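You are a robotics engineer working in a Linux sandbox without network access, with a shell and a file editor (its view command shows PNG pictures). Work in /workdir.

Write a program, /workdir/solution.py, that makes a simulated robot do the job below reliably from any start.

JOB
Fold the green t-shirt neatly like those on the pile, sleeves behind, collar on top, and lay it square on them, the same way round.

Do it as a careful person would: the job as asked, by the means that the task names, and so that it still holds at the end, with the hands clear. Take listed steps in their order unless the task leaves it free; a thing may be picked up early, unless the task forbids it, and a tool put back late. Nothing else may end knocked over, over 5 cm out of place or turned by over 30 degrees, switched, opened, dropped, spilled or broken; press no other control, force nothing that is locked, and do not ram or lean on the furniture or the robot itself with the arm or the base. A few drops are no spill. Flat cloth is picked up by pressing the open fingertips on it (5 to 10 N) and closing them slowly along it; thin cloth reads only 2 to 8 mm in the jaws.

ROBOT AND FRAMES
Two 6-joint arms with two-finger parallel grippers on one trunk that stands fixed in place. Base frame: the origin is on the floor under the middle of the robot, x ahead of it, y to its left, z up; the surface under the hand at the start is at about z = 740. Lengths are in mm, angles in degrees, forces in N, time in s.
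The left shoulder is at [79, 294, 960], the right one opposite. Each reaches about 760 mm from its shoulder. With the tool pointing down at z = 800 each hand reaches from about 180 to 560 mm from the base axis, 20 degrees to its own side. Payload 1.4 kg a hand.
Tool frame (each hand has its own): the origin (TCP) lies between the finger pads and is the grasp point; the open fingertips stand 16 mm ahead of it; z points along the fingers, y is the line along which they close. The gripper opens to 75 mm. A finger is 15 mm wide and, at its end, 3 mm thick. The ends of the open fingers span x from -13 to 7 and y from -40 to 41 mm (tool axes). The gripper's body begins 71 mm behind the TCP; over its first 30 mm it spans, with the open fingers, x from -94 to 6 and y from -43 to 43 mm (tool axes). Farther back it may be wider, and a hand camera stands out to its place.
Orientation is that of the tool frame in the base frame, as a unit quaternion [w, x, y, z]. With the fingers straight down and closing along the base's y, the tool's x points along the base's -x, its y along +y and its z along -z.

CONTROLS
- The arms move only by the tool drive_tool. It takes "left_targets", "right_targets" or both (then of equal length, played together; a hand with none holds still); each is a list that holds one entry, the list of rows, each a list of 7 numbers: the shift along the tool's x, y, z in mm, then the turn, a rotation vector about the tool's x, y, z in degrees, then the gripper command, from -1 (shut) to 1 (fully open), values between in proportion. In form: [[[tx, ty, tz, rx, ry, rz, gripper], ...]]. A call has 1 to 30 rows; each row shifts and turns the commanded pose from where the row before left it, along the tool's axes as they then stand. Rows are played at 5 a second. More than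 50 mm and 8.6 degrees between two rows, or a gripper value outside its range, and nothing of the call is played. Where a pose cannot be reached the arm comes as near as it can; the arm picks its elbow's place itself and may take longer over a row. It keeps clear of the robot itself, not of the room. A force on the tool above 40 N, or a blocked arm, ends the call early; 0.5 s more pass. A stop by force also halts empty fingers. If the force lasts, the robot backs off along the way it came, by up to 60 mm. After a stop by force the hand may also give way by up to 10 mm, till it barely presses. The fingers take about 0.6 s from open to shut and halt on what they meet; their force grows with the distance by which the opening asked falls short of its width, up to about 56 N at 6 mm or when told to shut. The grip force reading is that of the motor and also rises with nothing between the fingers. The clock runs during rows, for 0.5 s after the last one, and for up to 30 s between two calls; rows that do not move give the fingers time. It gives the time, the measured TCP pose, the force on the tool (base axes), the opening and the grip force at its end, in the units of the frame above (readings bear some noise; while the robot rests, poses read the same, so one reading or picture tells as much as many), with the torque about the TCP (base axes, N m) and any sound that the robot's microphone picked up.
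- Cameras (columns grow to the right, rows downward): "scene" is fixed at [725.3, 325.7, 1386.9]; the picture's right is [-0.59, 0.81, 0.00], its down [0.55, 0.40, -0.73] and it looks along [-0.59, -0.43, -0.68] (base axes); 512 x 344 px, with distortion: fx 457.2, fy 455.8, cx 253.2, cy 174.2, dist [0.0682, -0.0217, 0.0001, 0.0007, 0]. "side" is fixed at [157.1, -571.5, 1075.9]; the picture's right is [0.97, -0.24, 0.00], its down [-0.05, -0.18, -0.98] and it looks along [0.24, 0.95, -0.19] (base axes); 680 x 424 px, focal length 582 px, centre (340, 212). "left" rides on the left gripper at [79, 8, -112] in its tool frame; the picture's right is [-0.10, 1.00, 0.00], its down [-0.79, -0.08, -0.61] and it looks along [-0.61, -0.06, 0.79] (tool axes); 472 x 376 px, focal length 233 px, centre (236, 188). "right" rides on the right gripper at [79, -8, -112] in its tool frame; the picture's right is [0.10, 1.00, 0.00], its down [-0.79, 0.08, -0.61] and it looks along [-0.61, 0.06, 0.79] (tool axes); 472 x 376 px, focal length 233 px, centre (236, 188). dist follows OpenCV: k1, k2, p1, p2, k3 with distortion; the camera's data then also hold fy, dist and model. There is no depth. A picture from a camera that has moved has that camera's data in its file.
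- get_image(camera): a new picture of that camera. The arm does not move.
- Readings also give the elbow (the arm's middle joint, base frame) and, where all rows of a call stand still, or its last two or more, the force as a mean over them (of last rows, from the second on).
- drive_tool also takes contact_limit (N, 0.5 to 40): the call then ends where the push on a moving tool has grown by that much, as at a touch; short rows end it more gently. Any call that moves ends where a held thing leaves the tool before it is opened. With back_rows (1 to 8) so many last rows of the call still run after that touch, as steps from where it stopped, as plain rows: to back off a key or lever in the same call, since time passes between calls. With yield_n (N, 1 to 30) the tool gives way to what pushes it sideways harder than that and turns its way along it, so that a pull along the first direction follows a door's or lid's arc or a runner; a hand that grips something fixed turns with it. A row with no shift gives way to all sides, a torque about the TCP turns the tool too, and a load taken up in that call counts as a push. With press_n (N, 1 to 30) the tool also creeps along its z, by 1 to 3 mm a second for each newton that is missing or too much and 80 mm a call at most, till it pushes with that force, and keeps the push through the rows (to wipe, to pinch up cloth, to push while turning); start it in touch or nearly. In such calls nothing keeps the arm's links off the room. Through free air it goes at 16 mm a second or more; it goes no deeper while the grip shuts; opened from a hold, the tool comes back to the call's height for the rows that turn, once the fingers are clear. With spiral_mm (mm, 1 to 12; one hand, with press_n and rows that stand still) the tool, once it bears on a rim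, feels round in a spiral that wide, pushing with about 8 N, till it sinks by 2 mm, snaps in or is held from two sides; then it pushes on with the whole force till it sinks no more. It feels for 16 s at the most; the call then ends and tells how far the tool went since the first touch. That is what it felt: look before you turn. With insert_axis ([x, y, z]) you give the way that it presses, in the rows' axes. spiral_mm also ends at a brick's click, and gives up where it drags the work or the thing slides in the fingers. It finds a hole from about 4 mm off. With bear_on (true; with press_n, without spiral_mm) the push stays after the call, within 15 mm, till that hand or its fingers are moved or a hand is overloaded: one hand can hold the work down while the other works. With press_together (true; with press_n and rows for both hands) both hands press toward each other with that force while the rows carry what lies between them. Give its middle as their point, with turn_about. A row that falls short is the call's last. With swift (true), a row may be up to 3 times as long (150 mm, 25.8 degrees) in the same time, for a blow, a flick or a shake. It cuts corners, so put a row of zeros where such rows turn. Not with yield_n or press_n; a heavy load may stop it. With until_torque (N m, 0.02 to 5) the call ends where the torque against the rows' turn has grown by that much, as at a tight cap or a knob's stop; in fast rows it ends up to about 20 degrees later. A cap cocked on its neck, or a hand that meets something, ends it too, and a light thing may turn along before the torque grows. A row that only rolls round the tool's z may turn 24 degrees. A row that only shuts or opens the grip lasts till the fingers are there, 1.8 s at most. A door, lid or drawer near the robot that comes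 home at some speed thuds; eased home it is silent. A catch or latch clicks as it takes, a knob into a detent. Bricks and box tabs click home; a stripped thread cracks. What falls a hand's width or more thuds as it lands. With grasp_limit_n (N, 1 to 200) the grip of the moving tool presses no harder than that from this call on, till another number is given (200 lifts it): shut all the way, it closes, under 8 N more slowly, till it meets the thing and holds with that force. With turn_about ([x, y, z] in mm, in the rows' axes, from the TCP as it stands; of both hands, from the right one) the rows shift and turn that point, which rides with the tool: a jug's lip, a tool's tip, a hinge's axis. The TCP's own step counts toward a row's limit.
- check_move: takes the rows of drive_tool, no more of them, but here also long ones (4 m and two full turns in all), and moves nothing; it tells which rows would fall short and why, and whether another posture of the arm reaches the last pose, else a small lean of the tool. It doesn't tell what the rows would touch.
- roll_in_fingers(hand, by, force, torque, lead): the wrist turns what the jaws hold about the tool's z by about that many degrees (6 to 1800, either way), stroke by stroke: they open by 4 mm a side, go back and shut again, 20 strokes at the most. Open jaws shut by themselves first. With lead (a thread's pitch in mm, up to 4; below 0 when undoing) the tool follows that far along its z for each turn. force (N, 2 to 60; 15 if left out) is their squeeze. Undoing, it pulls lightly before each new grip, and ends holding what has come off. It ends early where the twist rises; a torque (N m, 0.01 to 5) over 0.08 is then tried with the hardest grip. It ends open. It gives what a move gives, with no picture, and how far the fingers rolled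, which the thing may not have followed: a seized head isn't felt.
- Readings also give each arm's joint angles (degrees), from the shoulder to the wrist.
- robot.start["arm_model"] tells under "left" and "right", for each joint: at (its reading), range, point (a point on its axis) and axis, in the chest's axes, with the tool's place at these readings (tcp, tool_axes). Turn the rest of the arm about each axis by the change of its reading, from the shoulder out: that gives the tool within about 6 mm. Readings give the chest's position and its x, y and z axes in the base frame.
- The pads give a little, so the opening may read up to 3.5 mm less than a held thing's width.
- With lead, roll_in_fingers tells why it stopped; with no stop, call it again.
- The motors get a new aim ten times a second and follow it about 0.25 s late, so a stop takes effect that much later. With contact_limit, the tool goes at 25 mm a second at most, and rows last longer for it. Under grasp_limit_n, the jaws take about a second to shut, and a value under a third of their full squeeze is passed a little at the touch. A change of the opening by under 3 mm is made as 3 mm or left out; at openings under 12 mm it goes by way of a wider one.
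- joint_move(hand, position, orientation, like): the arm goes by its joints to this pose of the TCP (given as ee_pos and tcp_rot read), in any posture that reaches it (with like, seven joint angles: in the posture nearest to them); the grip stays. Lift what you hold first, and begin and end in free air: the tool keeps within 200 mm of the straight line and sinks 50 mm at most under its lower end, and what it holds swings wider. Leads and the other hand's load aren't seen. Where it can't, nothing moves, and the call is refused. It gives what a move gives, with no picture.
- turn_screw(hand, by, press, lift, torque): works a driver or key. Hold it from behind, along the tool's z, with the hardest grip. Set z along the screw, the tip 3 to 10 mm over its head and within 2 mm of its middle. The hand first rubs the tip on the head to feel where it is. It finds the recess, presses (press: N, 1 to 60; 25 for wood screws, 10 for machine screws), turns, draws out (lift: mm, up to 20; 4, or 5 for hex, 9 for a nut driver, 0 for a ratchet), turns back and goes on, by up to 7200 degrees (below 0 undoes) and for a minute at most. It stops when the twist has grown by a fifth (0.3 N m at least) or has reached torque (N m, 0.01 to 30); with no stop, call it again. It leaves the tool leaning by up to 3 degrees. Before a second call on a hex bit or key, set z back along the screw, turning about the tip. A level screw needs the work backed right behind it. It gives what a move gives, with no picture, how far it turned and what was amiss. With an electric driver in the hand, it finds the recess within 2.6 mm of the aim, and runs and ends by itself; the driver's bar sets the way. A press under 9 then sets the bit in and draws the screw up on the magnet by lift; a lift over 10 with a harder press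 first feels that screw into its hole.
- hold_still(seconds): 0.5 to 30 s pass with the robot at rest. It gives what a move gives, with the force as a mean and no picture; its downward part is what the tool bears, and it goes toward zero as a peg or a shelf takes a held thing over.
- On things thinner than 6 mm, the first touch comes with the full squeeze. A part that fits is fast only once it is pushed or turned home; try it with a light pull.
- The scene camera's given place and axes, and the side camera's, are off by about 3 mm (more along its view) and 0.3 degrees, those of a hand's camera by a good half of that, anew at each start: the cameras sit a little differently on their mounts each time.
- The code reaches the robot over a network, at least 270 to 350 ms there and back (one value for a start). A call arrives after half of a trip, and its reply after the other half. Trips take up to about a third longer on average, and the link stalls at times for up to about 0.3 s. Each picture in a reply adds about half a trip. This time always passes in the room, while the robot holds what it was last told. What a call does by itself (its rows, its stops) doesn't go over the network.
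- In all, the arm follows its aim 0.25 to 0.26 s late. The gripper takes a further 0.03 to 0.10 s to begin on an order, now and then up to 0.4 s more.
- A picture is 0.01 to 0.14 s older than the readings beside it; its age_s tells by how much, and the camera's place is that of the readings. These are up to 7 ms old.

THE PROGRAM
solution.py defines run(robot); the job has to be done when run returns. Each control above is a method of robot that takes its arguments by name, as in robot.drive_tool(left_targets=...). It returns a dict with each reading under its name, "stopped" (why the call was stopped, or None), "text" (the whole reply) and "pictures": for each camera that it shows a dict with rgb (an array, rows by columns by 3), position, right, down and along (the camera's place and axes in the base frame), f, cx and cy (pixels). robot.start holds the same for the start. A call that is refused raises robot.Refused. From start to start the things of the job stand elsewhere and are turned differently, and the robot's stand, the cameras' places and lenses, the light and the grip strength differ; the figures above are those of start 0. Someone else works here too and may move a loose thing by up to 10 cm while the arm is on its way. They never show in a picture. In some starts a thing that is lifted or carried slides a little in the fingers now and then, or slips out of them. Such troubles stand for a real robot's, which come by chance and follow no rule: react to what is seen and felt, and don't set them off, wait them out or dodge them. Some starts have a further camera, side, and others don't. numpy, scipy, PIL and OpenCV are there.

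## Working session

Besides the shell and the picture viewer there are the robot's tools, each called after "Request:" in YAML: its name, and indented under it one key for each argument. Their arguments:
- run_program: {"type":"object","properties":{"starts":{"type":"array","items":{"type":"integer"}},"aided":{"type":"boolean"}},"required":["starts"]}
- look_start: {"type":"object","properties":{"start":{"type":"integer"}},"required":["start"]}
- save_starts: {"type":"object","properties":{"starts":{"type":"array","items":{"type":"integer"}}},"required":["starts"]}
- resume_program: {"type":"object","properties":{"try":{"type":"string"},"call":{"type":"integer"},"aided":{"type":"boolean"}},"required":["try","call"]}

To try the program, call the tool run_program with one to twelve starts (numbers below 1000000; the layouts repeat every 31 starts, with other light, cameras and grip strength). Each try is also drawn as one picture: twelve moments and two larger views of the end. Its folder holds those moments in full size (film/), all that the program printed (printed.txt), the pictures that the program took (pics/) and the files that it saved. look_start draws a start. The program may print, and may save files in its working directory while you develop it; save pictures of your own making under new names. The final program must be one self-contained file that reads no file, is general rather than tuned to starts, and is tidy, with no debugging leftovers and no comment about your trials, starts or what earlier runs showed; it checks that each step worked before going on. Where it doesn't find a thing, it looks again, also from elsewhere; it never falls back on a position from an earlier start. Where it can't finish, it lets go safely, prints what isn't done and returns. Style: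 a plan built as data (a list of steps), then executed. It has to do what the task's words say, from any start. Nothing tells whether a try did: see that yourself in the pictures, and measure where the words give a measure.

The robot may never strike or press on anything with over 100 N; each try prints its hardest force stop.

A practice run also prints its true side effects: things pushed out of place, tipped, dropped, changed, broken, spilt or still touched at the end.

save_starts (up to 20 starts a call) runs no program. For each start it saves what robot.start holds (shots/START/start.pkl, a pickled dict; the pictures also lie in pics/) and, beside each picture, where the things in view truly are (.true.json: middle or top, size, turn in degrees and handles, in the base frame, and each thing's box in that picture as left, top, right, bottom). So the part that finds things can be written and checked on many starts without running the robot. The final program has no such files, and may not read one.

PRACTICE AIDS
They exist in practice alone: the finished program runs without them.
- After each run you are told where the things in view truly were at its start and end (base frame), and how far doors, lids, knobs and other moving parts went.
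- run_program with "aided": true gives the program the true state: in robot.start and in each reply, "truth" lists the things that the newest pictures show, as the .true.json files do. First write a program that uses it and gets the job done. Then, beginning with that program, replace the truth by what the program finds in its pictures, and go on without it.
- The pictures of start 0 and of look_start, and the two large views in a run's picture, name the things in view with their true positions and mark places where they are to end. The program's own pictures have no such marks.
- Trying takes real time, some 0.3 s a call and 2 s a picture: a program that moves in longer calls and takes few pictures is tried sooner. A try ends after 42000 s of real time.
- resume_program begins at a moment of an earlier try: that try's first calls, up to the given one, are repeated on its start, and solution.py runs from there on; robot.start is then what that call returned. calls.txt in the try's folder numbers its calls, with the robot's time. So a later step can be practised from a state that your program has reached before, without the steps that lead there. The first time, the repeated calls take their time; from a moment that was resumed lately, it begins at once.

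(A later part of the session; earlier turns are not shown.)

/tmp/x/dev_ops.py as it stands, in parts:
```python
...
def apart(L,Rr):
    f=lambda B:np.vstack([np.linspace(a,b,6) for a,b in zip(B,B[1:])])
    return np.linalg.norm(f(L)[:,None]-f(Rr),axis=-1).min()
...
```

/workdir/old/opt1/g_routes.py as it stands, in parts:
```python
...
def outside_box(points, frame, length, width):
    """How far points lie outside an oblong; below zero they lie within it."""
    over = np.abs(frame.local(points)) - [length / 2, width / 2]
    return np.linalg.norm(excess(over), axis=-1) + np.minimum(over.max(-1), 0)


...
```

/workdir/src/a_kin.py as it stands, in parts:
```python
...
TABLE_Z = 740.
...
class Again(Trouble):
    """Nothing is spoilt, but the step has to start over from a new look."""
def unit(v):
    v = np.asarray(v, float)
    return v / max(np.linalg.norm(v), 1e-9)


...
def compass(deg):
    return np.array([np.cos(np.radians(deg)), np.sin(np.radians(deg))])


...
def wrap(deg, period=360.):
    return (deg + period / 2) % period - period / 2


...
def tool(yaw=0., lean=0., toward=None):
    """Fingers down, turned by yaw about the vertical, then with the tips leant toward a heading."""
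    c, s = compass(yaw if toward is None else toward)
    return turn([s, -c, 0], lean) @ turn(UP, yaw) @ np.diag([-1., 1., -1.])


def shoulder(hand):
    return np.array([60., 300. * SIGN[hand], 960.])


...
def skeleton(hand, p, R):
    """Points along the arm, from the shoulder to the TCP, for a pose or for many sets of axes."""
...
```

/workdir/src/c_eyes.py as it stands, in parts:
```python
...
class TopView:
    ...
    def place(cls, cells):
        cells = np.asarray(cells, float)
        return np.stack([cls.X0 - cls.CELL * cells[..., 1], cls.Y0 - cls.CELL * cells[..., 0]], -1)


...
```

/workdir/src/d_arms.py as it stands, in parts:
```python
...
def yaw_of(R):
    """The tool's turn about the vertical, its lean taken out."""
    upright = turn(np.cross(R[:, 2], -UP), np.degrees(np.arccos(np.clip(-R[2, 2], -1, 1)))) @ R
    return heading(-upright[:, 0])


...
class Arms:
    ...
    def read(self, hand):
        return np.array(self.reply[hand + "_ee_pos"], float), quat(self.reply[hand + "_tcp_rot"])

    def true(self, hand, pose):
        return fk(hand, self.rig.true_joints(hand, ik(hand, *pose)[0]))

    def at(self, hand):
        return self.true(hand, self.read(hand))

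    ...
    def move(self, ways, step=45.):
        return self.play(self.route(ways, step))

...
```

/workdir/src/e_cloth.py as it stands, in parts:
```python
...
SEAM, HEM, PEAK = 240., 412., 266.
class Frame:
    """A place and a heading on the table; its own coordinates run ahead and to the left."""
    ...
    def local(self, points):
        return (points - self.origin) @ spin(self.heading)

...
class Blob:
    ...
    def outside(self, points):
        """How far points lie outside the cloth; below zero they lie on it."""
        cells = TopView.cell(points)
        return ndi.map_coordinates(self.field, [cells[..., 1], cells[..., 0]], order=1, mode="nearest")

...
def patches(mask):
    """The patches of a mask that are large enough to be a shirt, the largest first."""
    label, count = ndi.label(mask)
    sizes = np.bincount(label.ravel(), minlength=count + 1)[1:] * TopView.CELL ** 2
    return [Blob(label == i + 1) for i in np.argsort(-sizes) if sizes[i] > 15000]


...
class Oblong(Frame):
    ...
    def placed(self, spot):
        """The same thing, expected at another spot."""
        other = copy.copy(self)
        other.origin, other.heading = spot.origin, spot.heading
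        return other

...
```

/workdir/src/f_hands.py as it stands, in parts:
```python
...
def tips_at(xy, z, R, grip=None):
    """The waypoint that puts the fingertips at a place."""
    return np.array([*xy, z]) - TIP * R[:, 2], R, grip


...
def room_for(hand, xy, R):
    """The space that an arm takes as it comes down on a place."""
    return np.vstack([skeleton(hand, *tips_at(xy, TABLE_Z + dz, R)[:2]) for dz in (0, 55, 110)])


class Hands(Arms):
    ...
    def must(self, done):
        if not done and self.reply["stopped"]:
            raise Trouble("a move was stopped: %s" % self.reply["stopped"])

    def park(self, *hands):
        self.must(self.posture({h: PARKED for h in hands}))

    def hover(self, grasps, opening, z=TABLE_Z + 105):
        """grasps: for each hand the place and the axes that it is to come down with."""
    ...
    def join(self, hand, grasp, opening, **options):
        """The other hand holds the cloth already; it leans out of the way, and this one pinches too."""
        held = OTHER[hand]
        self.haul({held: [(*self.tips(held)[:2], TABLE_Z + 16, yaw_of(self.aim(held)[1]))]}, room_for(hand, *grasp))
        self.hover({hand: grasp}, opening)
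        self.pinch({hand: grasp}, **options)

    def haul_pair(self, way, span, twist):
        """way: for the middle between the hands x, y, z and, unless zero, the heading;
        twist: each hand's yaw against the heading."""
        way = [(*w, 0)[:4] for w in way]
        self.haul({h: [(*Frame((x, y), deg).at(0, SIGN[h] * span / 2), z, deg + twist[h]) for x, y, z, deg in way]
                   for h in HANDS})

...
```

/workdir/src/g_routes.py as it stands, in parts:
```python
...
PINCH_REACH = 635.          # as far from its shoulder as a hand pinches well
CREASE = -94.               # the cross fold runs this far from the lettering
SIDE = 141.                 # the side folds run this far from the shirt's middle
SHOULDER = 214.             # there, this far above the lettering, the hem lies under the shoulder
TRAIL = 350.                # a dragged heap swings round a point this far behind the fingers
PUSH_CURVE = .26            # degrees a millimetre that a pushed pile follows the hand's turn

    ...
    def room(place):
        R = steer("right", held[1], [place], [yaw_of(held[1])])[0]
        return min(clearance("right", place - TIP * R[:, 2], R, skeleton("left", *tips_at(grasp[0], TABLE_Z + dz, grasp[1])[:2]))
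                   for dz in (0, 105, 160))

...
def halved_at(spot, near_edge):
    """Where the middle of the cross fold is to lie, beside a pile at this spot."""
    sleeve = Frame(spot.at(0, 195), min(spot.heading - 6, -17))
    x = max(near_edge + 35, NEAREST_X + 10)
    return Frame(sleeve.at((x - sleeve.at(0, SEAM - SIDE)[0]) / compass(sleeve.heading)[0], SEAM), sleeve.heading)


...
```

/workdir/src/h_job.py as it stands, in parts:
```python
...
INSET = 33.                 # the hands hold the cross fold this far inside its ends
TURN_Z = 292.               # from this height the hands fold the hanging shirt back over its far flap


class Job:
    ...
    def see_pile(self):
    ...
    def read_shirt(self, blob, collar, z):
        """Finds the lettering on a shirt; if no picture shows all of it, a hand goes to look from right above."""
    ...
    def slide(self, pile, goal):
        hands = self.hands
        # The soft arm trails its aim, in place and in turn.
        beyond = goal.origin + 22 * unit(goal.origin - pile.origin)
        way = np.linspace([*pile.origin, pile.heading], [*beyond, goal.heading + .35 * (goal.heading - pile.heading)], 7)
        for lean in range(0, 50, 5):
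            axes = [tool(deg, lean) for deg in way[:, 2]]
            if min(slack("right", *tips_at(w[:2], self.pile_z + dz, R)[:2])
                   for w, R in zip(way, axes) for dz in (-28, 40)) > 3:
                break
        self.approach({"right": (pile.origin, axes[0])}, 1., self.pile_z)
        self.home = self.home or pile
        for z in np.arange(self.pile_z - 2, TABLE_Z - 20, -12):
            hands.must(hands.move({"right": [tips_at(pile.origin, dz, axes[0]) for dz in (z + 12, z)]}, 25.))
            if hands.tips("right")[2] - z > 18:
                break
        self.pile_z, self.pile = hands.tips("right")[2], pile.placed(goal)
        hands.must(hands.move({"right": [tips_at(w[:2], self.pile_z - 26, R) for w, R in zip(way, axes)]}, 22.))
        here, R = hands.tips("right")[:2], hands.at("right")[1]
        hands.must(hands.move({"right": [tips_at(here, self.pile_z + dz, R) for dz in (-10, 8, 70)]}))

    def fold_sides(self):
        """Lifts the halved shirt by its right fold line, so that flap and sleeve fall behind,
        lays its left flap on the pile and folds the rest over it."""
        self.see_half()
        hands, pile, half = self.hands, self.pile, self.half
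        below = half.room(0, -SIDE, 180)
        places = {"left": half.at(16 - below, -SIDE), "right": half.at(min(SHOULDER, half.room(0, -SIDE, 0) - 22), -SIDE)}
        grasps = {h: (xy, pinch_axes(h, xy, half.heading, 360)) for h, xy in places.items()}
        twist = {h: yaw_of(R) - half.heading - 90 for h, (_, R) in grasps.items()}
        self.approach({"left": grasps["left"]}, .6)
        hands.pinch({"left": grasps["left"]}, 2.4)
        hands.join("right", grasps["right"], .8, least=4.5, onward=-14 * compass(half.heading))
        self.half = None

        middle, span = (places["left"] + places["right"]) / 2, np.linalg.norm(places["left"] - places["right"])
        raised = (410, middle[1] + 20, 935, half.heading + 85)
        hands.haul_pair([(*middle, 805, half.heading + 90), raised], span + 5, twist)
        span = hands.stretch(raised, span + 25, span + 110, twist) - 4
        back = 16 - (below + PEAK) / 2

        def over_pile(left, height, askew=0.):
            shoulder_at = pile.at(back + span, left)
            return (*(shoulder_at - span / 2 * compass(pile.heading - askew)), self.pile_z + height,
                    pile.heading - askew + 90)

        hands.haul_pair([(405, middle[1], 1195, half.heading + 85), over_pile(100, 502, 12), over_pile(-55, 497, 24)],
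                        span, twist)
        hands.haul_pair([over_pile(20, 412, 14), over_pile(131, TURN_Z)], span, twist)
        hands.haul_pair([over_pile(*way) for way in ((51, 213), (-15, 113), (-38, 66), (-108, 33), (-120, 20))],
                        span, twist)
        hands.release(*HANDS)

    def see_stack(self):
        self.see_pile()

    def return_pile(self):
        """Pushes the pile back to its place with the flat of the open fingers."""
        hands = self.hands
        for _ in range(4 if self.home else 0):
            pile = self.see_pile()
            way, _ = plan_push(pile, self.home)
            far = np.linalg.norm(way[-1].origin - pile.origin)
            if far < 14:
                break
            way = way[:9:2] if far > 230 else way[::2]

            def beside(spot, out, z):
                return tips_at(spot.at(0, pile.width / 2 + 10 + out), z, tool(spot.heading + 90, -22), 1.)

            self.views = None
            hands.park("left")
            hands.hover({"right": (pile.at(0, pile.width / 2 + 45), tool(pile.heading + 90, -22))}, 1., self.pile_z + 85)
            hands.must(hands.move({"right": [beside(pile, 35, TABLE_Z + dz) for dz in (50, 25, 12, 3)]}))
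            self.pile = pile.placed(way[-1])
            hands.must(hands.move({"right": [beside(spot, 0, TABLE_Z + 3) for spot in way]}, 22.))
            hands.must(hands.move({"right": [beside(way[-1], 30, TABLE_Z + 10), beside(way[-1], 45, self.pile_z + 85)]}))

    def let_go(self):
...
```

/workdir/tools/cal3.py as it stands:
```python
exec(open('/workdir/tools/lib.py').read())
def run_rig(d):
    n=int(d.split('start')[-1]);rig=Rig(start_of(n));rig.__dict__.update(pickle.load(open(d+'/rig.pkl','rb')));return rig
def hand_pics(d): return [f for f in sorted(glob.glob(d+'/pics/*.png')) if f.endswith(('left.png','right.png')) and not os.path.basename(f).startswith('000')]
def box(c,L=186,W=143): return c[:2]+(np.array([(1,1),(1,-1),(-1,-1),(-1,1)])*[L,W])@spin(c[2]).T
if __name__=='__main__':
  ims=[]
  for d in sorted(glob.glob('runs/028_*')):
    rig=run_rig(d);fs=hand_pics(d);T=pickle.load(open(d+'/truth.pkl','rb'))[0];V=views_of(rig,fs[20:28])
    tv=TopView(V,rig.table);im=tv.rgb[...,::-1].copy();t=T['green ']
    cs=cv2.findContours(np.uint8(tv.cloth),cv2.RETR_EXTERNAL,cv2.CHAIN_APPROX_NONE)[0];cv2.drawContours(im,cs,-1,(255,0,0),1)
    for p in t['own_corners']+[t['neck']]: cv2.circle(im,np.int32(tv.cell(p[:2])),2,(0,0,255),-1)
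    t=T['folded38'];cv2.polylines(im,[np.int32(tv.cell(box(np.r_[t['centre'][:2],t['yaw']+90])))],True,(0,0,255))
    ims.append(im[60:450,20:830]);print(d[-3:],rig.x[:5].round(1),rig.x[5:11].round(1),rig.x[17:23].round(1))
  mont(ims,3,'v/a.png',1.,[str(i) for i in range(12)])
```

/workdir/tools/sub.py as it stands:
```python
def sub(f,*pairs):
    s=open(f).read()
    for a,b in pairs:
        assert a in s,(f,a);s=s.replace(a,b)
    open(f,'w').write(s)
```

View /workdir/v/a.png

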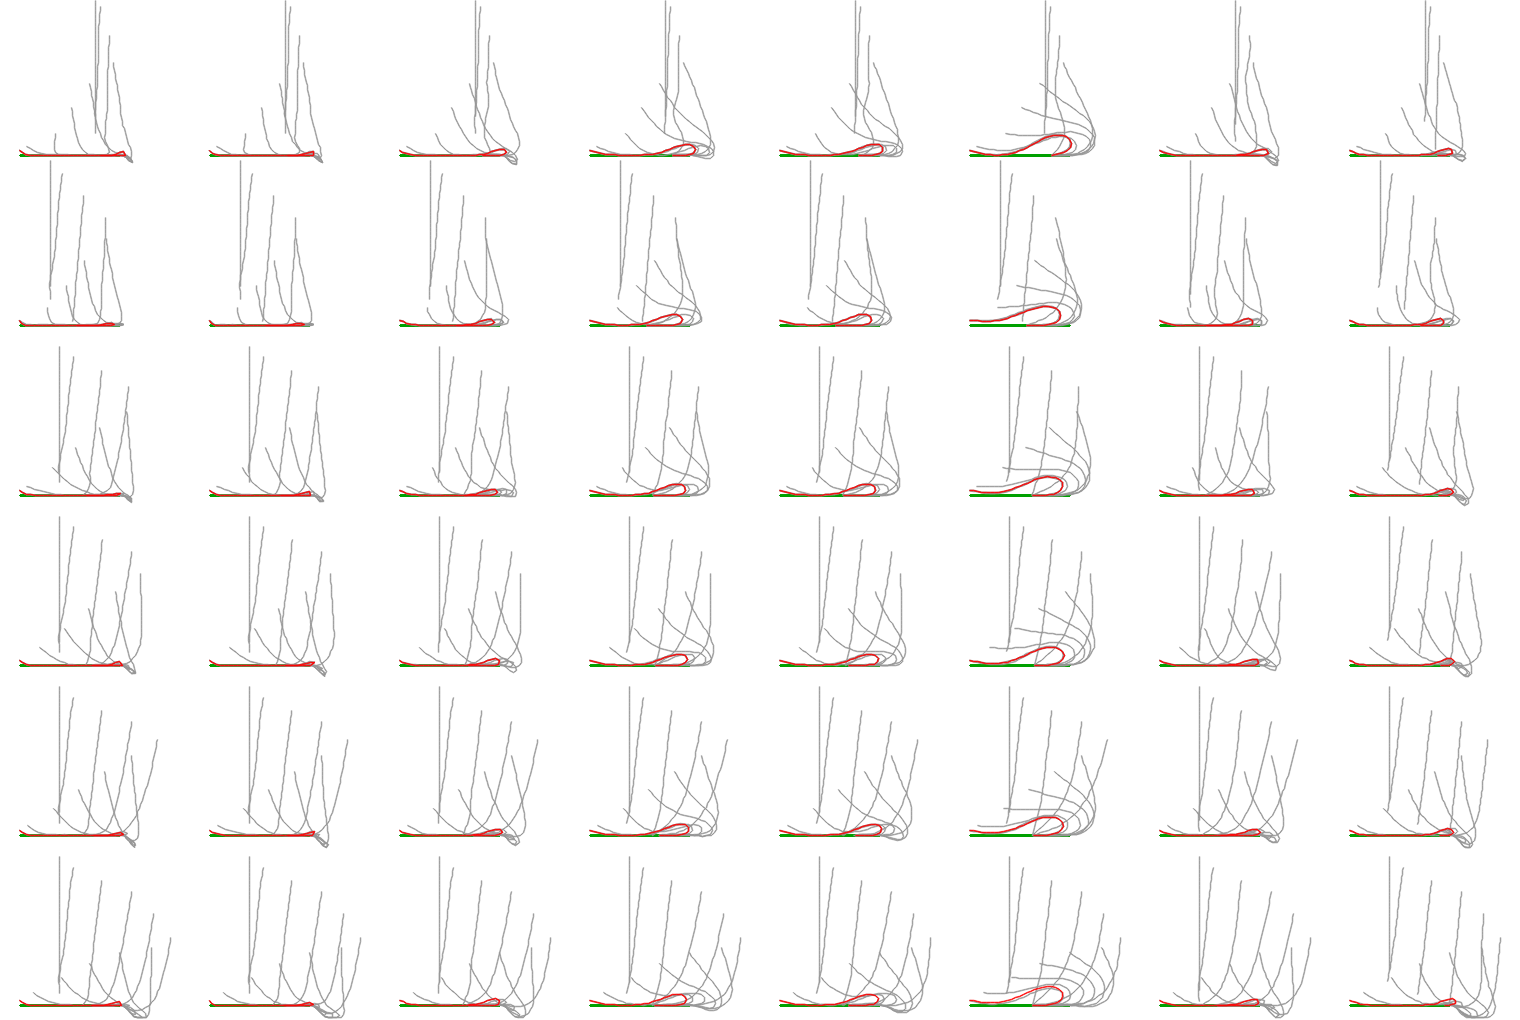

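```bash
cd /workdir && for s in 438 445 446 434; do echo "=== $s"; grep staging runs/034_start$s/log.txt; sed -n '/== fetch_pile/,/== fold_sides/p' runs/034_start$s/log.txt | grep -v 'n[0-9]* *$' | cut -c1-160 | grep -v ' 1[01][0-9][0-9]\]'; done; cat tools/layouts.py; python3 - <<'E'
import json,glob
for f in glob.glob('/workdir/shots/18/pics/*.true.json'): print(f,open(f).read()[:900])
E
```

```text
=== 438
# staging [440, -210] -10.0
== fetch_pile
pile [435, -473] 10 L341 W271 neck6 fill0.97
c162 233s r1 n6      | r [433, -471, 899] l0 e[-2, 2, 2] F[-12, 4, -3] g74.9
c164 236s r1 n5      | r [437, -473, 799] l0 e[3, 0, 6] F[3, -2, 1] g74.9
c165 237s r1 n2      | r [439, -473, 793] l1 e[4, 0, 12] F[1, -1, 8] g74.9
c166 238s r2 n2      | r [439, -473, 792] l1 e[5, 0, 23] F[-3, 0, 8] g74.9
c167 243s r13 n19      | r [451, -209, 794] l3 e[10, -21, 27] F[-6, -7, 11] g74.6
c168 244s r26 n4      | r [450, -209, 855] l3 e[-1, 0, -7] F[-1, -1, -2] g74.9
pile [449, -219] -13 L343 W271 neck2 fill0.98
CHECKPOINT 7 call 184 wall 2192
== fold_sides
=== 445
# staging [440, -210] -10.0
== fetch_pile
pile [446, -607] 0 L345 W277 neck7 fill0.97
c164 224s r1 n5      | r [444, -603, 895] l10 e[0, 2, -2] F[-6, 4, -1] g75.0
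c166 226s r1 n5      | r [445, -610, 797] l4 e[1, -3, 4] F[-12, 8, 0] g75.0
c167 227s r1 n2      | r [448, -612, 792] l5 e[3, -4, 11] F[9, -6, 2] g74.7
c168 228s r2 n2      | r [448, -612, 792] l5 e[3, -5, 23] F[1, 0, 7] g75.0
c169 234s r22 n25      | r [458, -207, 792] l10 e[20, -19, 26] F[-2, -5, 11] g74.4
c170 236s r9 n4      | r [458, -209, 854] l9 e[0, -3, -8] F[-1, 0, -2] g75.0
pile [476, -213] 3 L346 W277 neck2 fill0.97
CHECKPOINT 7 call 186 wall 2285
== fold_sides
=== 446
# staging [480, -200] -10.0
== fetch_pile
pile [485, -416] -18 L341 W275 neck7 fill0.97
c138 192s r1 n4      | r [483, -418, 898] l0 e[-2, -2, 1] F[-11, 4, -3] g75.0
c140 194s r1 n5      | r [489, -419, 800] l0 e[4, -4, 7] F[-4, 2, 2] g75.0
c141 195s r1 n2      | r [490, -419, 794] l1 e[5, -3, 13] F[2, -1, 7] g75.0
c142 197s r2 n2      | r [490, -418, 793] l1 e[6, -3, 24] F[5, -2, 8] g75.0
c143 200s r5 n13      | r [496, -200, 794] l4 e[16, -22, 26] F[-5, -6, 10] g74.6
c144 202s r2 n4      | r [495, -203, 855] l3 e[-1, -3, -8] F[-2, 0, -3] g75.0
pile [491, -205] -10 L344 W272 neck1 fill0.97
CHECKPOINT 7 call 160 wall 1946
== fold_sides
=== 434
# staging [470, -200] -10.0
== fetch_pile
pile [490, -438] 6 L345 W274 neck1 fill0.97
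c162 233s r1 n6      | r [487, -437, 903] l0 e[-3, 0, 6] F[-6, 1, 0] g75.0
c164 235s r1 n5      | r [492, -440, 801] l1 e[2, -2, 8] F[0, 0, 2] g75.0
c165 236s r1 n2      | r [493, -440, 794] l1 e[4, -3, 13] F[0, 0, 5] g75.0
c166 238s r2 n2      | r [494, -440, 793] l1 e[4, -3, 24] F[2, -1, 7] g75.0
c167 242s r21 n19      | r [479, -198, 793] l3 e[11, -21, 26] F[-6, -7, 10] g74.5
c168 244s r20 n4      | r [478, -202, 855] l3 e[-1, -4, -7] F[3, 0, -2] g75.0
pile [489, -203] -6 L345 W275 neck3 fill0.98
CHECKPOINT 7 call 184 wall 2212
== fold_sides
"""collects table, pile and heap outline of every layout seen so far -> layouts.pkl"""
exec(open('/workdir/tools/cal3.py').read().split("if __name__")[0])
out=pickle.load(open('layouts.pkl','rb')) if os.path.exists('layouts.pkl') else {}
for d in sorted(glob.glob('runs/0[2-9]*_start*')):
    n=int(d.split('start')[1])%31
    if n in out or d<'runs/028': continue
    if d.startswith('runs/028'):
        rig=run_rig(d);V=views_of(rig,hand_pics(d)[20:28]);t=pickle.load(open(d+'/truth.pkl','rb'))[0]['folded38'];cloth=TopView(V,rig.table).cloth
        try: p=find_pile(TopView(V,rig.table,779).cloth);c=np.r_[p.origin,p.heading]
        except Trouble: c=np.r_[t['centre'][:2],t['yaw']+90]
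    elif os.path.exists(d+'/step1.pkl'):
        rig=run_rig(d);p=pickle.load(open(d+'/step1.pkl','rb'))['job']['pile'][1];c=np.r_[p['origin'],p['heading']];cloth=np.load(d+'/top00_calibrate.npz')['cloth']
    else: continue
    out[n]=dict(table=rig.table.copy(),pile=c,heap=patches(cloth&~footprint(Frame(c[:2],c[2]).box(385,315)))[0].rim)
pickle.dump(out,open('layouts.pkl','wb'));print(sorted(out))
if not os.path.exists('shapes.pkl'):
    S={k:max(patches(pickle.load(open('runs/%s.pkl'%f,'rb'))['cloth'][20:450,:830]),key=lambda b:b.middle[1]).rim for k,f in dict(body='013_start0/top01',dragged='014_start0/top00',strip='017_start0/top00',packet='023_start0/top00').items()}
    d='runs/028_start310';rig=run_rig(d);m=TopView(views_of(rig,hand_pics(d)[20:28]),rig.table,779).cloth;p=find_pile(m);S['pile']=p.rim
    pickle.dump(S,open('shapes.pkl','wb'))
/workdir/shots/18/pics/000_side.true.json {"time_s": 0.0, "things": [{"name": "green t-shirt", "centre": [439.0, 131.0, 761.0], "corners": [[468.0, -102.0, 750.0], [561.0, 67.0, 753.0], [478.0, 335.0, 741.0], [297.0, 223.0, 746.0]], "top_z": 818.0, "own_corners": [[311.0, 200.0, 741.0], [459.0, 146.0, 745.0], [310.0, 122.0, 744.0], [359.0, 294.0, 741.0]], "lies_open": 0.24, "neck": [527.0, 211.0, 741.0], "box": [336, 287, 581, 424]}]}
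/workdir/shots/18/pics/000_scene.true.json {"time_s": 0.0, "things": [{"name": "green t-shirt", "centre": [439.0, 131.0, 761.0], "corners": [[468.0, -102.0, 750.0], [561.0, 67.0, 753.0], [478.0, 335.0, 741.0], [297.0, 223.0, 746.0]], "top_z": 818.0, "own_corners": [[311.0, 200.0, 741.0], [459.0, 146.0, 745.0], [310.0, 122.0, 744.0], [359.0, 294.0, 741.0]], "lies_open": 0.24, "neck": [527.0, 211.0, 741.0], "box": [141, 226, 418, 350]}]}
/workdir/shots/18/pics/000_right.true.json {"time_s": 0.0, "things": [{"name": "green t-shirt", "centre": [439.0, 131.0, 761.0], "corners": [[468.0, -102.0, 750.0], [561.0, 67.0, 753.0], [478.0, 335.0, 741.0], [297.0, 223.0, 746.0]], "top_z": 818.0, "own_corners": [[311.0, 200.0, 741.0], [459.0, 146.0, 745.0], [310.0, 122.0, 744.0], [359.0, 294.0, 741.0]], "lies_open": 0.24, "neck": [527.0, 211.0, 741.0], "box": [221, 123, 457, 241]}]}
/workdir/shots/18/pics/000_left.true.json {"time_s": 0.0, "things": [{"name": "green t-shirt", "centre": [439.0, 131.0, 761.0], "corners": [[468.0, -102.0, 750.0], [561.0, 67.0, 753.0], [478.0, 335.0, 741.0], [297.0, 223.0, 746.0]], "top_z": 818.0, "own_corners": [[311.0, 200.0, 741.0], [459.0, 146.0, 745.0], [310.0, 122.0, 744.0], [359.0, 294.0, 741.0]], "lies_open": 0.24, "neck": [527.0, 211.0, 741.0], "box": [103, 80, 354, 238]}]}
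```

```bash
cd /workdir
python3 - <<'E'
import sys;sys.path.insert(0,'tools')
from sub import sub
sub('src/f_hands.py',
('''    """The space that an arm takes as it comes down on a place."""
    return np.vstack([skeleton(hand, *tips_at(xy, TABLE_Z + dz, R)[:2]) for dz in (0, 55, 110)])''',
'''    """The space that an arm takes as it comes down on a place and presses on it."""
    back = unit(shoulder(hand)[:2] - xy) - compass(yaw_of(R))
    return np.vstack([skeleton(hand, *tips_at(xy + short * back, TABLE_Z + dz, R)[:2])
                      for short, dz in ((10, -20), (0, 55), (0, 110))])'''))
sub('src/g_routes.py',
('CREASE = -94. ','CREASE = -86. '),
('''SHOULDER = 214.             # there, this far above the lettering, the hem lies under the shoulder
''','''SHOULDER = 188.             # there, this far above the lettering, the hem lies under the shoulder
'''),
('min(spot.heading - 6, -17)','min(spot.heading - 6, -21)'))
sub('src/h_job.py',
('''TURN_Z = 292.               # from this height the hands fold the hanging shirt back over its far flap
''','''# The way of the hands over the pile as they trail the left flap onto it and then fold the shirt over the flap:
# to the left of the pile's middle, above its top, and the share of a skew that keeps the arms apart.
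TRAILING = [(-30, 450, 1), (40, 400, .8), (170, 345, .2), (215, 300, 0)]
FOLDING = [(150, 265, 0), (50, 192, 0), (-40, 100, 0), (-105, 38, 0), (-120, 20, 0)]
'''),
('''        beyond = goal.origin + 22 * unit(goal.origin - pile.origin)
''','''        beyond = goal.origin + 22 * unit(goal.origin - pile.origin) - [12, 0]
'''),
('''        places = {"left": half.at(16 - below, -SIDE), "right": half.at(min(SHOULDER, half.room(0, -SIDE, 0) - 22), -SIDE)}
''','''        over_hem = np.clip(HEM - 2 * below - 34, SHOULDER - 22, half.room(0, -SIDE, 0) - 25)
        places = {"left": half.at(16 - below, -SIDE), "right": half.at(over_hem, -SIDE)}
'''),
('''hands.join("right", grasps["right"], .8, least=4.5, onward=-14 * compass(half.heading))''',
 '''hands.join("right", grasps["right"], 1., least=4.5, onward=-8 * compass(half.heading))'''),
('''        def over_pile(left, height, askew=0.):
            shoulder_at = pile.at(back + span, left)
            return (*(shoulder_at - span / 2 * compass(pile.heading - askew)), self.pile_z + height,
                    pile.heading - askew + 90)

        hands.haul_pair([(405, middle[1], 1195, half.heading + 85), over_pile(100, 502, 12), over_pile(-55, 497, 24)],
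                        span, twist)
        hands.haul_pair([over_pile(20, 412, 14), over_pile(131, TURN_Z)], span, twist)
        hands.haul_pair([over_pile(*way) for way in ((51, 213), (-15, 113), (-38, 66), (-108, 33), (-120, 20))],
                        span, twist)
''','''        def over_pile(left, height, skew):
            line = pile.heading - skew * max(pile.heading + 24, 8)
            return (*(pile.at(back, left) + span / 2 * compass(line)), self.pile_z + height, line + 90)

        hands.haul_pair([(405, middle[1], 1195, half.heading + 85), over_pile(130, 500, .8), over_pile(-30, 495, 1)],
                        span, twist)
        for stretch in (TRAILING, FOLDING):
            hands.haul_pair([over_pile(*way) for way in stretch], span, twist)
'''),
('''    def see_stack(self):
        self.see_pile()
''','''    def see_stack(self):
        pile, top = self.pile, self.top(self.pile_z + 12)
        stack = next(blob for blob in patches(top.cloth) if blob.outside(pile.origin[None])[0] < 0)
        self.see_pile()
        shirt = self.read_shirt(stack, pile.heading, self.pile_z + 25)
        if (np.percentile(outside_box(stack.rim, pile, pile.length, pile.width), 97) > 32
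                or abs(wrap(shirt.heading - pile.heading)) > 12 or abs(pile.local(shirt.origin)[1]) > 30):
            raise Again("the shirt does not lie square on the pile")
'''),
('''            way = way[:9:2] if far > 230 else way[::2]

            def beside(spot, out, z):
                return tips_at(spot.at(0, pile.width / 2 + 10 + out), z, tool(spot.heading + 90, -22), 1.)

            self.views = None
            hands.park("left")
            hands.hover({"right": (pile.at(0, pile.width / 2 + 45), tool(pile.heading + 90, -22))}, 1., self.pile_z + 85)
            hands.must(hands.move({"right": [beside(pile, 35, TABLE_Z + dz) for dz in (50, 25, 12, 3)]}))
            self.pile = pile.placed(way[-1])
            hands.must(hands.move({"right": [beside(spot, 0, TABLE_Z + 3) for spot in way]}, 22.))
            hands.must(hands.move({"right": [beside(way[-1], 30, TABLE_Z + 10), beside(way[-1], 45, self.pile_z + 85)]}))
''','''            # To turn the pile, the fingers bear on its edge that much off the middle.
            curve = np.gradient(np.radians([spot.heading for spot in way])) / np.linalg.norm(way[1].origin - way[0].origin)
            fingers = [Frame(spot.at(np.clip(-GYRATION ** 2 * k, -105, 105), pile.width / 2 + 10), spot.heading + 90)
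                       for spot, k in zip(way, curve)]
            last = 8 if far > 230 else 12

            def beside(k, out, z):
                return tips_at(fingers[k].at(out), z, tool(fingers[k].heading, -22), 1.)

            self.views = None
            hands.park("left")
            hands.hover({"right": (fingers[0].at(40), tool(fingers[0].heading, -22))}, 1., self.pile_z + 95)
            hands.must(hands.move({"right": [beside(0, 35, TABLE_Z + dz) for dz in (50, 25, 12, 3)]}))
            self.pile = pile.placed(way[last])
            hands.must(hands.move({"right": [beside(k, 0, TABLE_Z + 3) for k in range(0, last + 1, 2)]}, 22.))
            hands.must(hands.move({"right": [beside(last, 30, TABLE_Z + 10), beside(last, 45, self.pile_z + 95)]}))
'''))
sub('src/g_routes.py',
('''PUSH_CURVE = .26 ''','''GYRATION = 126.             # the radius at which a sliding pile bears on the table
PUSH_CURVE = .26 '''))
E
tools/build.sh 'LAST=1'; python3 tools/dry.py 0 2>&1 | tail -3; python3 -c "
print([31*16+k for k in (18,21,22,23,24,25,26,27,28,29,30)])"
```

```text
0 sim 24 awake 0 cpu 0 [] 
[514, 517, 518, 519, 520, 521, 522, 523, 524, 525, 526]
```

Request:
run_program:
  starts: [514,517,518,519,520,521,522,523,524,525,526]
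  aided: true

```text
start 514: the program ran to its end; ended at 42 s after 47 calls; force stops 0; side effects: none; picture: runs/035_start514/film.png
truly, at the start (base frame, mm): green t-shirt middle [439.0, 131.0, 761.0], its own corners (two of the hem, then the upper outer ends) [[311.0, 200.0, 741.0], [459.0, 146.0, 745.0], [310.0, 122.0, 744.0], [359.0, 294.0, 741.0]], the middle of its top edge [527.0, 211.0, 741.0], 24% lying open
truly, at the end (base frame, mm): green t-shirt middle [439.0, 131.0, 761.0], its own corners (two of the hem, then the upper outer ends) [[311.0, 200.0, 741.0], [459.0, 146.0, 745.0], [310.0, 122.0, 744.0], [359.0, 294.0, 741.0]], the middle of its top edge [527.0, 211.0, 741.0], 24% lying open

start 517: the program ran to its end; ended at 42 s after 47 calls; force stops 0; side effects: none; picture: runs/035_start517/film.png
truly, at the start (base frame, mm): green t-shirt middle [429.0, -30.0, 761.0], its own corners (two of the hem, then the upper outer ends) [[302.0, 41.0, 741.0], [449.0, -16.0, 745.0], [300.0, -37.0, 744.0], [351.0, 134.0, 741.0]], the middle of its top edge [518.0, 49.0, 741.0], 24% lying open; folded green t-shirt middle [473.0, -454.0, 769.0], turned -94.0 degrees; folded green t-shirt middle [478.0, -455.0, 749.0], turned -96.0 degrees
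truly, at the end (base frame, mm): green t-shirt middle [429.0, -30.0, 761.0], its own corners (two of the hem, then the upper outer ends) [[302.0, 41.0, 741.0], [449.0, -16.0, 745.0], [300.0, -37.0, 744.0], [351.0, 134.0, 741.0]], the middle of its top edge [518.0, 49.0, 741.0], 24% lying open

start 518: the program ran to its end; ended at 40 s after 47 calls; force stops 0; side effects: none; picture: runs/035_start518/film.png
truly, at the start (base frame, mm): green t-shirt middle [380.0, -19.0, 761.0], its own corners (two of the hem, then the upper outer ends) [[298.0, 101.0, 741.0], [404.0, -16.0, 745.0], [261.0, 32.0, 744.0], [384.0, 162.0, 741.0]], the middle of its top edge [495.0, 11.0, 741.0], 24% lying open; folded green t-shirt middle [431.0, -467.0, 769.0], turned -100.0 degrees; folded green t-shirt middle [435.0, -464.0, 749.0], turned -102.0 degrees
truly, at the end (base frame, mm): green t-shirt middle [380.0, -19.0, 761.0], its own corners (two of the hem, then the upper outer ends) [[298.0, 101.0, 741.0], [404.0, -16.0, 745.0], [261.0, 32.0, 744.0], [384.0, 162.0, 741.0]], the middle of its top edge [495.0, 11.0, 741.0], 24% lying open

start 519: the program ran to its end; ended at 42 s after 47 calls; force stops 0; side effects: none; picture: runs/035_start519/film.png
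truly, at the start (base frame, mm): green t-shirt middle [493.0, 41.0, 761.0], its own corners (two of the hem, then the upper outer ends) [[364.0, 110.0, 741.0], [513.0, 56.0, 745.0], [364.0, 31.0, 744.0], [412.0, 204.0, 741.0]], the middle of its top edge [581.0, 122.0, 741.0], 24% lying open; folded green t-shirt middle [549.0, -432.0, 769.0], turned -80.0 degrees; folded green t-shirt middle [551.0, -419.0, 749.0], turned -82.0 degrees
truly, at the end (base frame, mm): green t-shirt middle [493.0, 41.0, 761.0], its own corners (two of the hem, then the upper outer ends) [[364.0, 110.0, 741.0], [513.0, 56.0, 745.0], [364.0, 31.0, 744.0], [412.0, 204.0, 741.0]], the middle of its top edge [581.0, 122.0, 741.0], 24% lying open

start 520: the program ran to its end; ended at 42 s after 47 calls; force stops 0; side effects: none; picture: runs/035_start520/film.png
truly, at the start (base frame, mm): green t-shirt middle [347.0, 154.0, 761.0], its own corners (two of the hem, then the upper outer ends) [[214.0, 214.0, 741.0], [365.0, 170.0, 745.0], [219.0, 135.0, 744.0], [255.0, 311.0, 741.0]], the middle of its top edge [429.0, 241.0, 741.0], 24% lying open; folded green t-shirt middle [443.0, -401.0, 769.0], turned -106.0 degrees; folded green t-shirt middle [446.0, -391.0, 749.0], turned -108.0 degrees
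truly, at the end (base frame, mm): green t-shirt middle [347.0, 154.0, 761.0], its own corners (two of the hem, then the upper outer ends) [[214.0, 214.0, 741.0], [365.0, 170.0, 745.0], [219.0, 135.0, 744.0], [255.0, 311.0, 741.0]], the middle of its top edge [429.0, 241.0, 741.0], 24% lying open; folded green t-shirt middle [443.0, -401.0, 769.0], turned -106.0 degrees

start 521: the program ran to its end; ended at 42 s after 47 calls; force stops 0; side effects: none; picture: runs/035_start521/film.png
truly, at the start (base frame, mm): green t-shirt middle [492.0, 54.0, 761.0], its own corners (two of the hem, then the upper outer ends) [[377.0, 144.0, 741.0], [514.0, 65.0, 745.0], [363.0, 67.0, 744.0], [441.0, 228.0, 741.0]], the middle of its top edge [593.0, 118.0, 741.0], 24% lying open; folded green t-shirt middle [461.0, -455.0, 769.0], turned -83.0 degrees; folded green t-shirt middle [464.0, -444.0, 749.0], turned -86.0 degrees
truly, at the end (base frame, mm): green t-shirt middle [492.0, 54.0, 761.0], its own corners (two of the hem, then the upper outer ends) [[377.0, 144.0, 741.0], [514.0, 65.0, 745.0], [363.0, 67.0, 744.0], [441.0, 228.0, 741.0]], the middle of its top edge [593.0, 118.0, 741.0], 24% lying open

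start 522: the program ran to its end; ended at 42 s after 47 calls; force stops 0; side effects: none; picture: runs/035_start522/film.png
truly, at the start (base frame, mm): green t-shirt middle [483.0, -79.0, 761.0], its own corners (two of the hem, then the upper outer ends) [[385.0, 29.0, 741.0], [506.0, -73.0, 745.0], [358.0, -44.0, 744.0], [463.0, 101.0, 741.0]], the middle of its top edge [593.0, -34.0, 741.0], 24% lying open
truly, at the end (base frame, mm): green t-shirt middle [483.0, -79.0, 761.0], its own corners (two of the hem, then the upper outer ends) [[385.0, 29.0, 741.0], [506.0, -73.0, 745.0], [358.0, -44.0, 744.0], [463.0, 101.0, 741.0]], the middle of its top edge [593.0, -34.0, 741.0], 24% lying open

start 523: the program ran to its end; ended at 40 s after 47 calls; force stops 0; side effects: none; picture: runs/035_start523/film.png
truly, at the start (base frame, mm): green t-shirt middle [459.0, 71.0, 761.0], its own corners (two of the hem, then the upper outer ends) [[354.0, 173.0, 741.0], [481.0, 79.0, 745.0], [332.0, 97.0, 744.0], [426.0, 249.0, 741.0]], the middle of its top edge [565.0, 124.0, 741.0], 24% lying open
truly, at the end (base frame, mm): green t-shirt middle [459.0, 71.0, 761.0], its own corners (two of the hem, then the upper outer ends) [[354.0, 173.0, 741.0], [481.0, 79.0, 745.0], [332.0, 97.0, 744.0], [426.0, 249.0, 741.0]], the middle of its top edge [565.0, 124.0, 741.0], 24% lying open

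start 524: the program ran to its end; ended at 44 s after 47 calls; force stops 0; side effects: none; picture: runs/035_start524/film.png
truly, at the start (base frame, mm): green t-shirt middle [438.0, -93.0, 761.0], its own corners (two of the hem, then the upper outer ends) [[300.0, -47.0, 741.0], [455.0, -76.0, 745.0], [312.0, -125.0, 744.0], [332.0, 54.0, 741.0]], the middle of its top edge [511.0, 1.0, 741.0], 24% lying open; folded green t-shirt middle [426.0, -602.0, 769.0], turned -92.0 degrees
truly, at the end (base frame, mm): green t-shirt middle [438.0, -93.0, 761.0], its own corners (two of the hem, then the upper outer ends) [[300.0, -47.0, 741.0], [455.0, -76.0, 745.0], [312.0, -125.0, 744.0], [332.0, 54.0, 741.0]], the middle of its top edge [511.0, 1.0, 741.0], 24% lying open

start 525: the program ran to its end; ended at 40 s after 47 calls; force stops 0; side effects: none; picture: runs/035_start525/film.png
truly, at the start (base frame, mm): green t-shirt middle [414.0, 71.0, 761.0], its own corners (two of the hem, then the upper outer ends) [[271.0, 101.0, 741.0], [428.0, 91.0, 745.0], [292.0, 26.0, 744.0], [291.0, 205.0, 741.0]], the middle of its top edge [476.0, 173.0, 741.0], 24% lying open; folded green t-shirt middle [434.0, -437.0, 769.0], turned -100.0 degrees; folded green t-shirt middle [438.0, -434.0, 749.0], turned -102.0 degrees
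truly, at the end (base frame, mm): green t-shirt middle [414.0, 71.0, 761.0], its own corners (two of the hem, then the upper outer ends) [[271.0, 101.0, 741.0], [428.0, 91.0, 745.0], [292.0, 26.0, 744.0], [291.0, 205.0, 741.0]], the middle of its top edge [476.0, 173.0, 741.0], 24% lying open

start 526: the program ran to its end; ended at 40 s after 47 calls; force stops 0; side effects: none; picture: runs/035_start526/film.png
truly, at the start (base frame, mm): green t-shirt middle [497.0, -3.0, 761.0], its own corners (two of the hem, then the upper outer ends) [[398.0, 104.0, 741.0], [520.0, 4.0, 745.0], [371.0, 31.0, 744.0], [475.0, 177.0, 741.0]], the middle of its top edge [606.0, 43.0, 741.0], 24% lying open
truly, at the end (base frame, mm): green t-shirt middle [497.0, -3.0, 761.0], its own corners (two of the hem, then the upper outer ends) [[398.0, 104.0, 741.0], [520.0, 4.0, 745.0], [371.0, 31.0, 744.0], [475.0, 177.0, 741.0]], the middle of its top edge [606.0, 43.0, 741.0], 24% lying open
```

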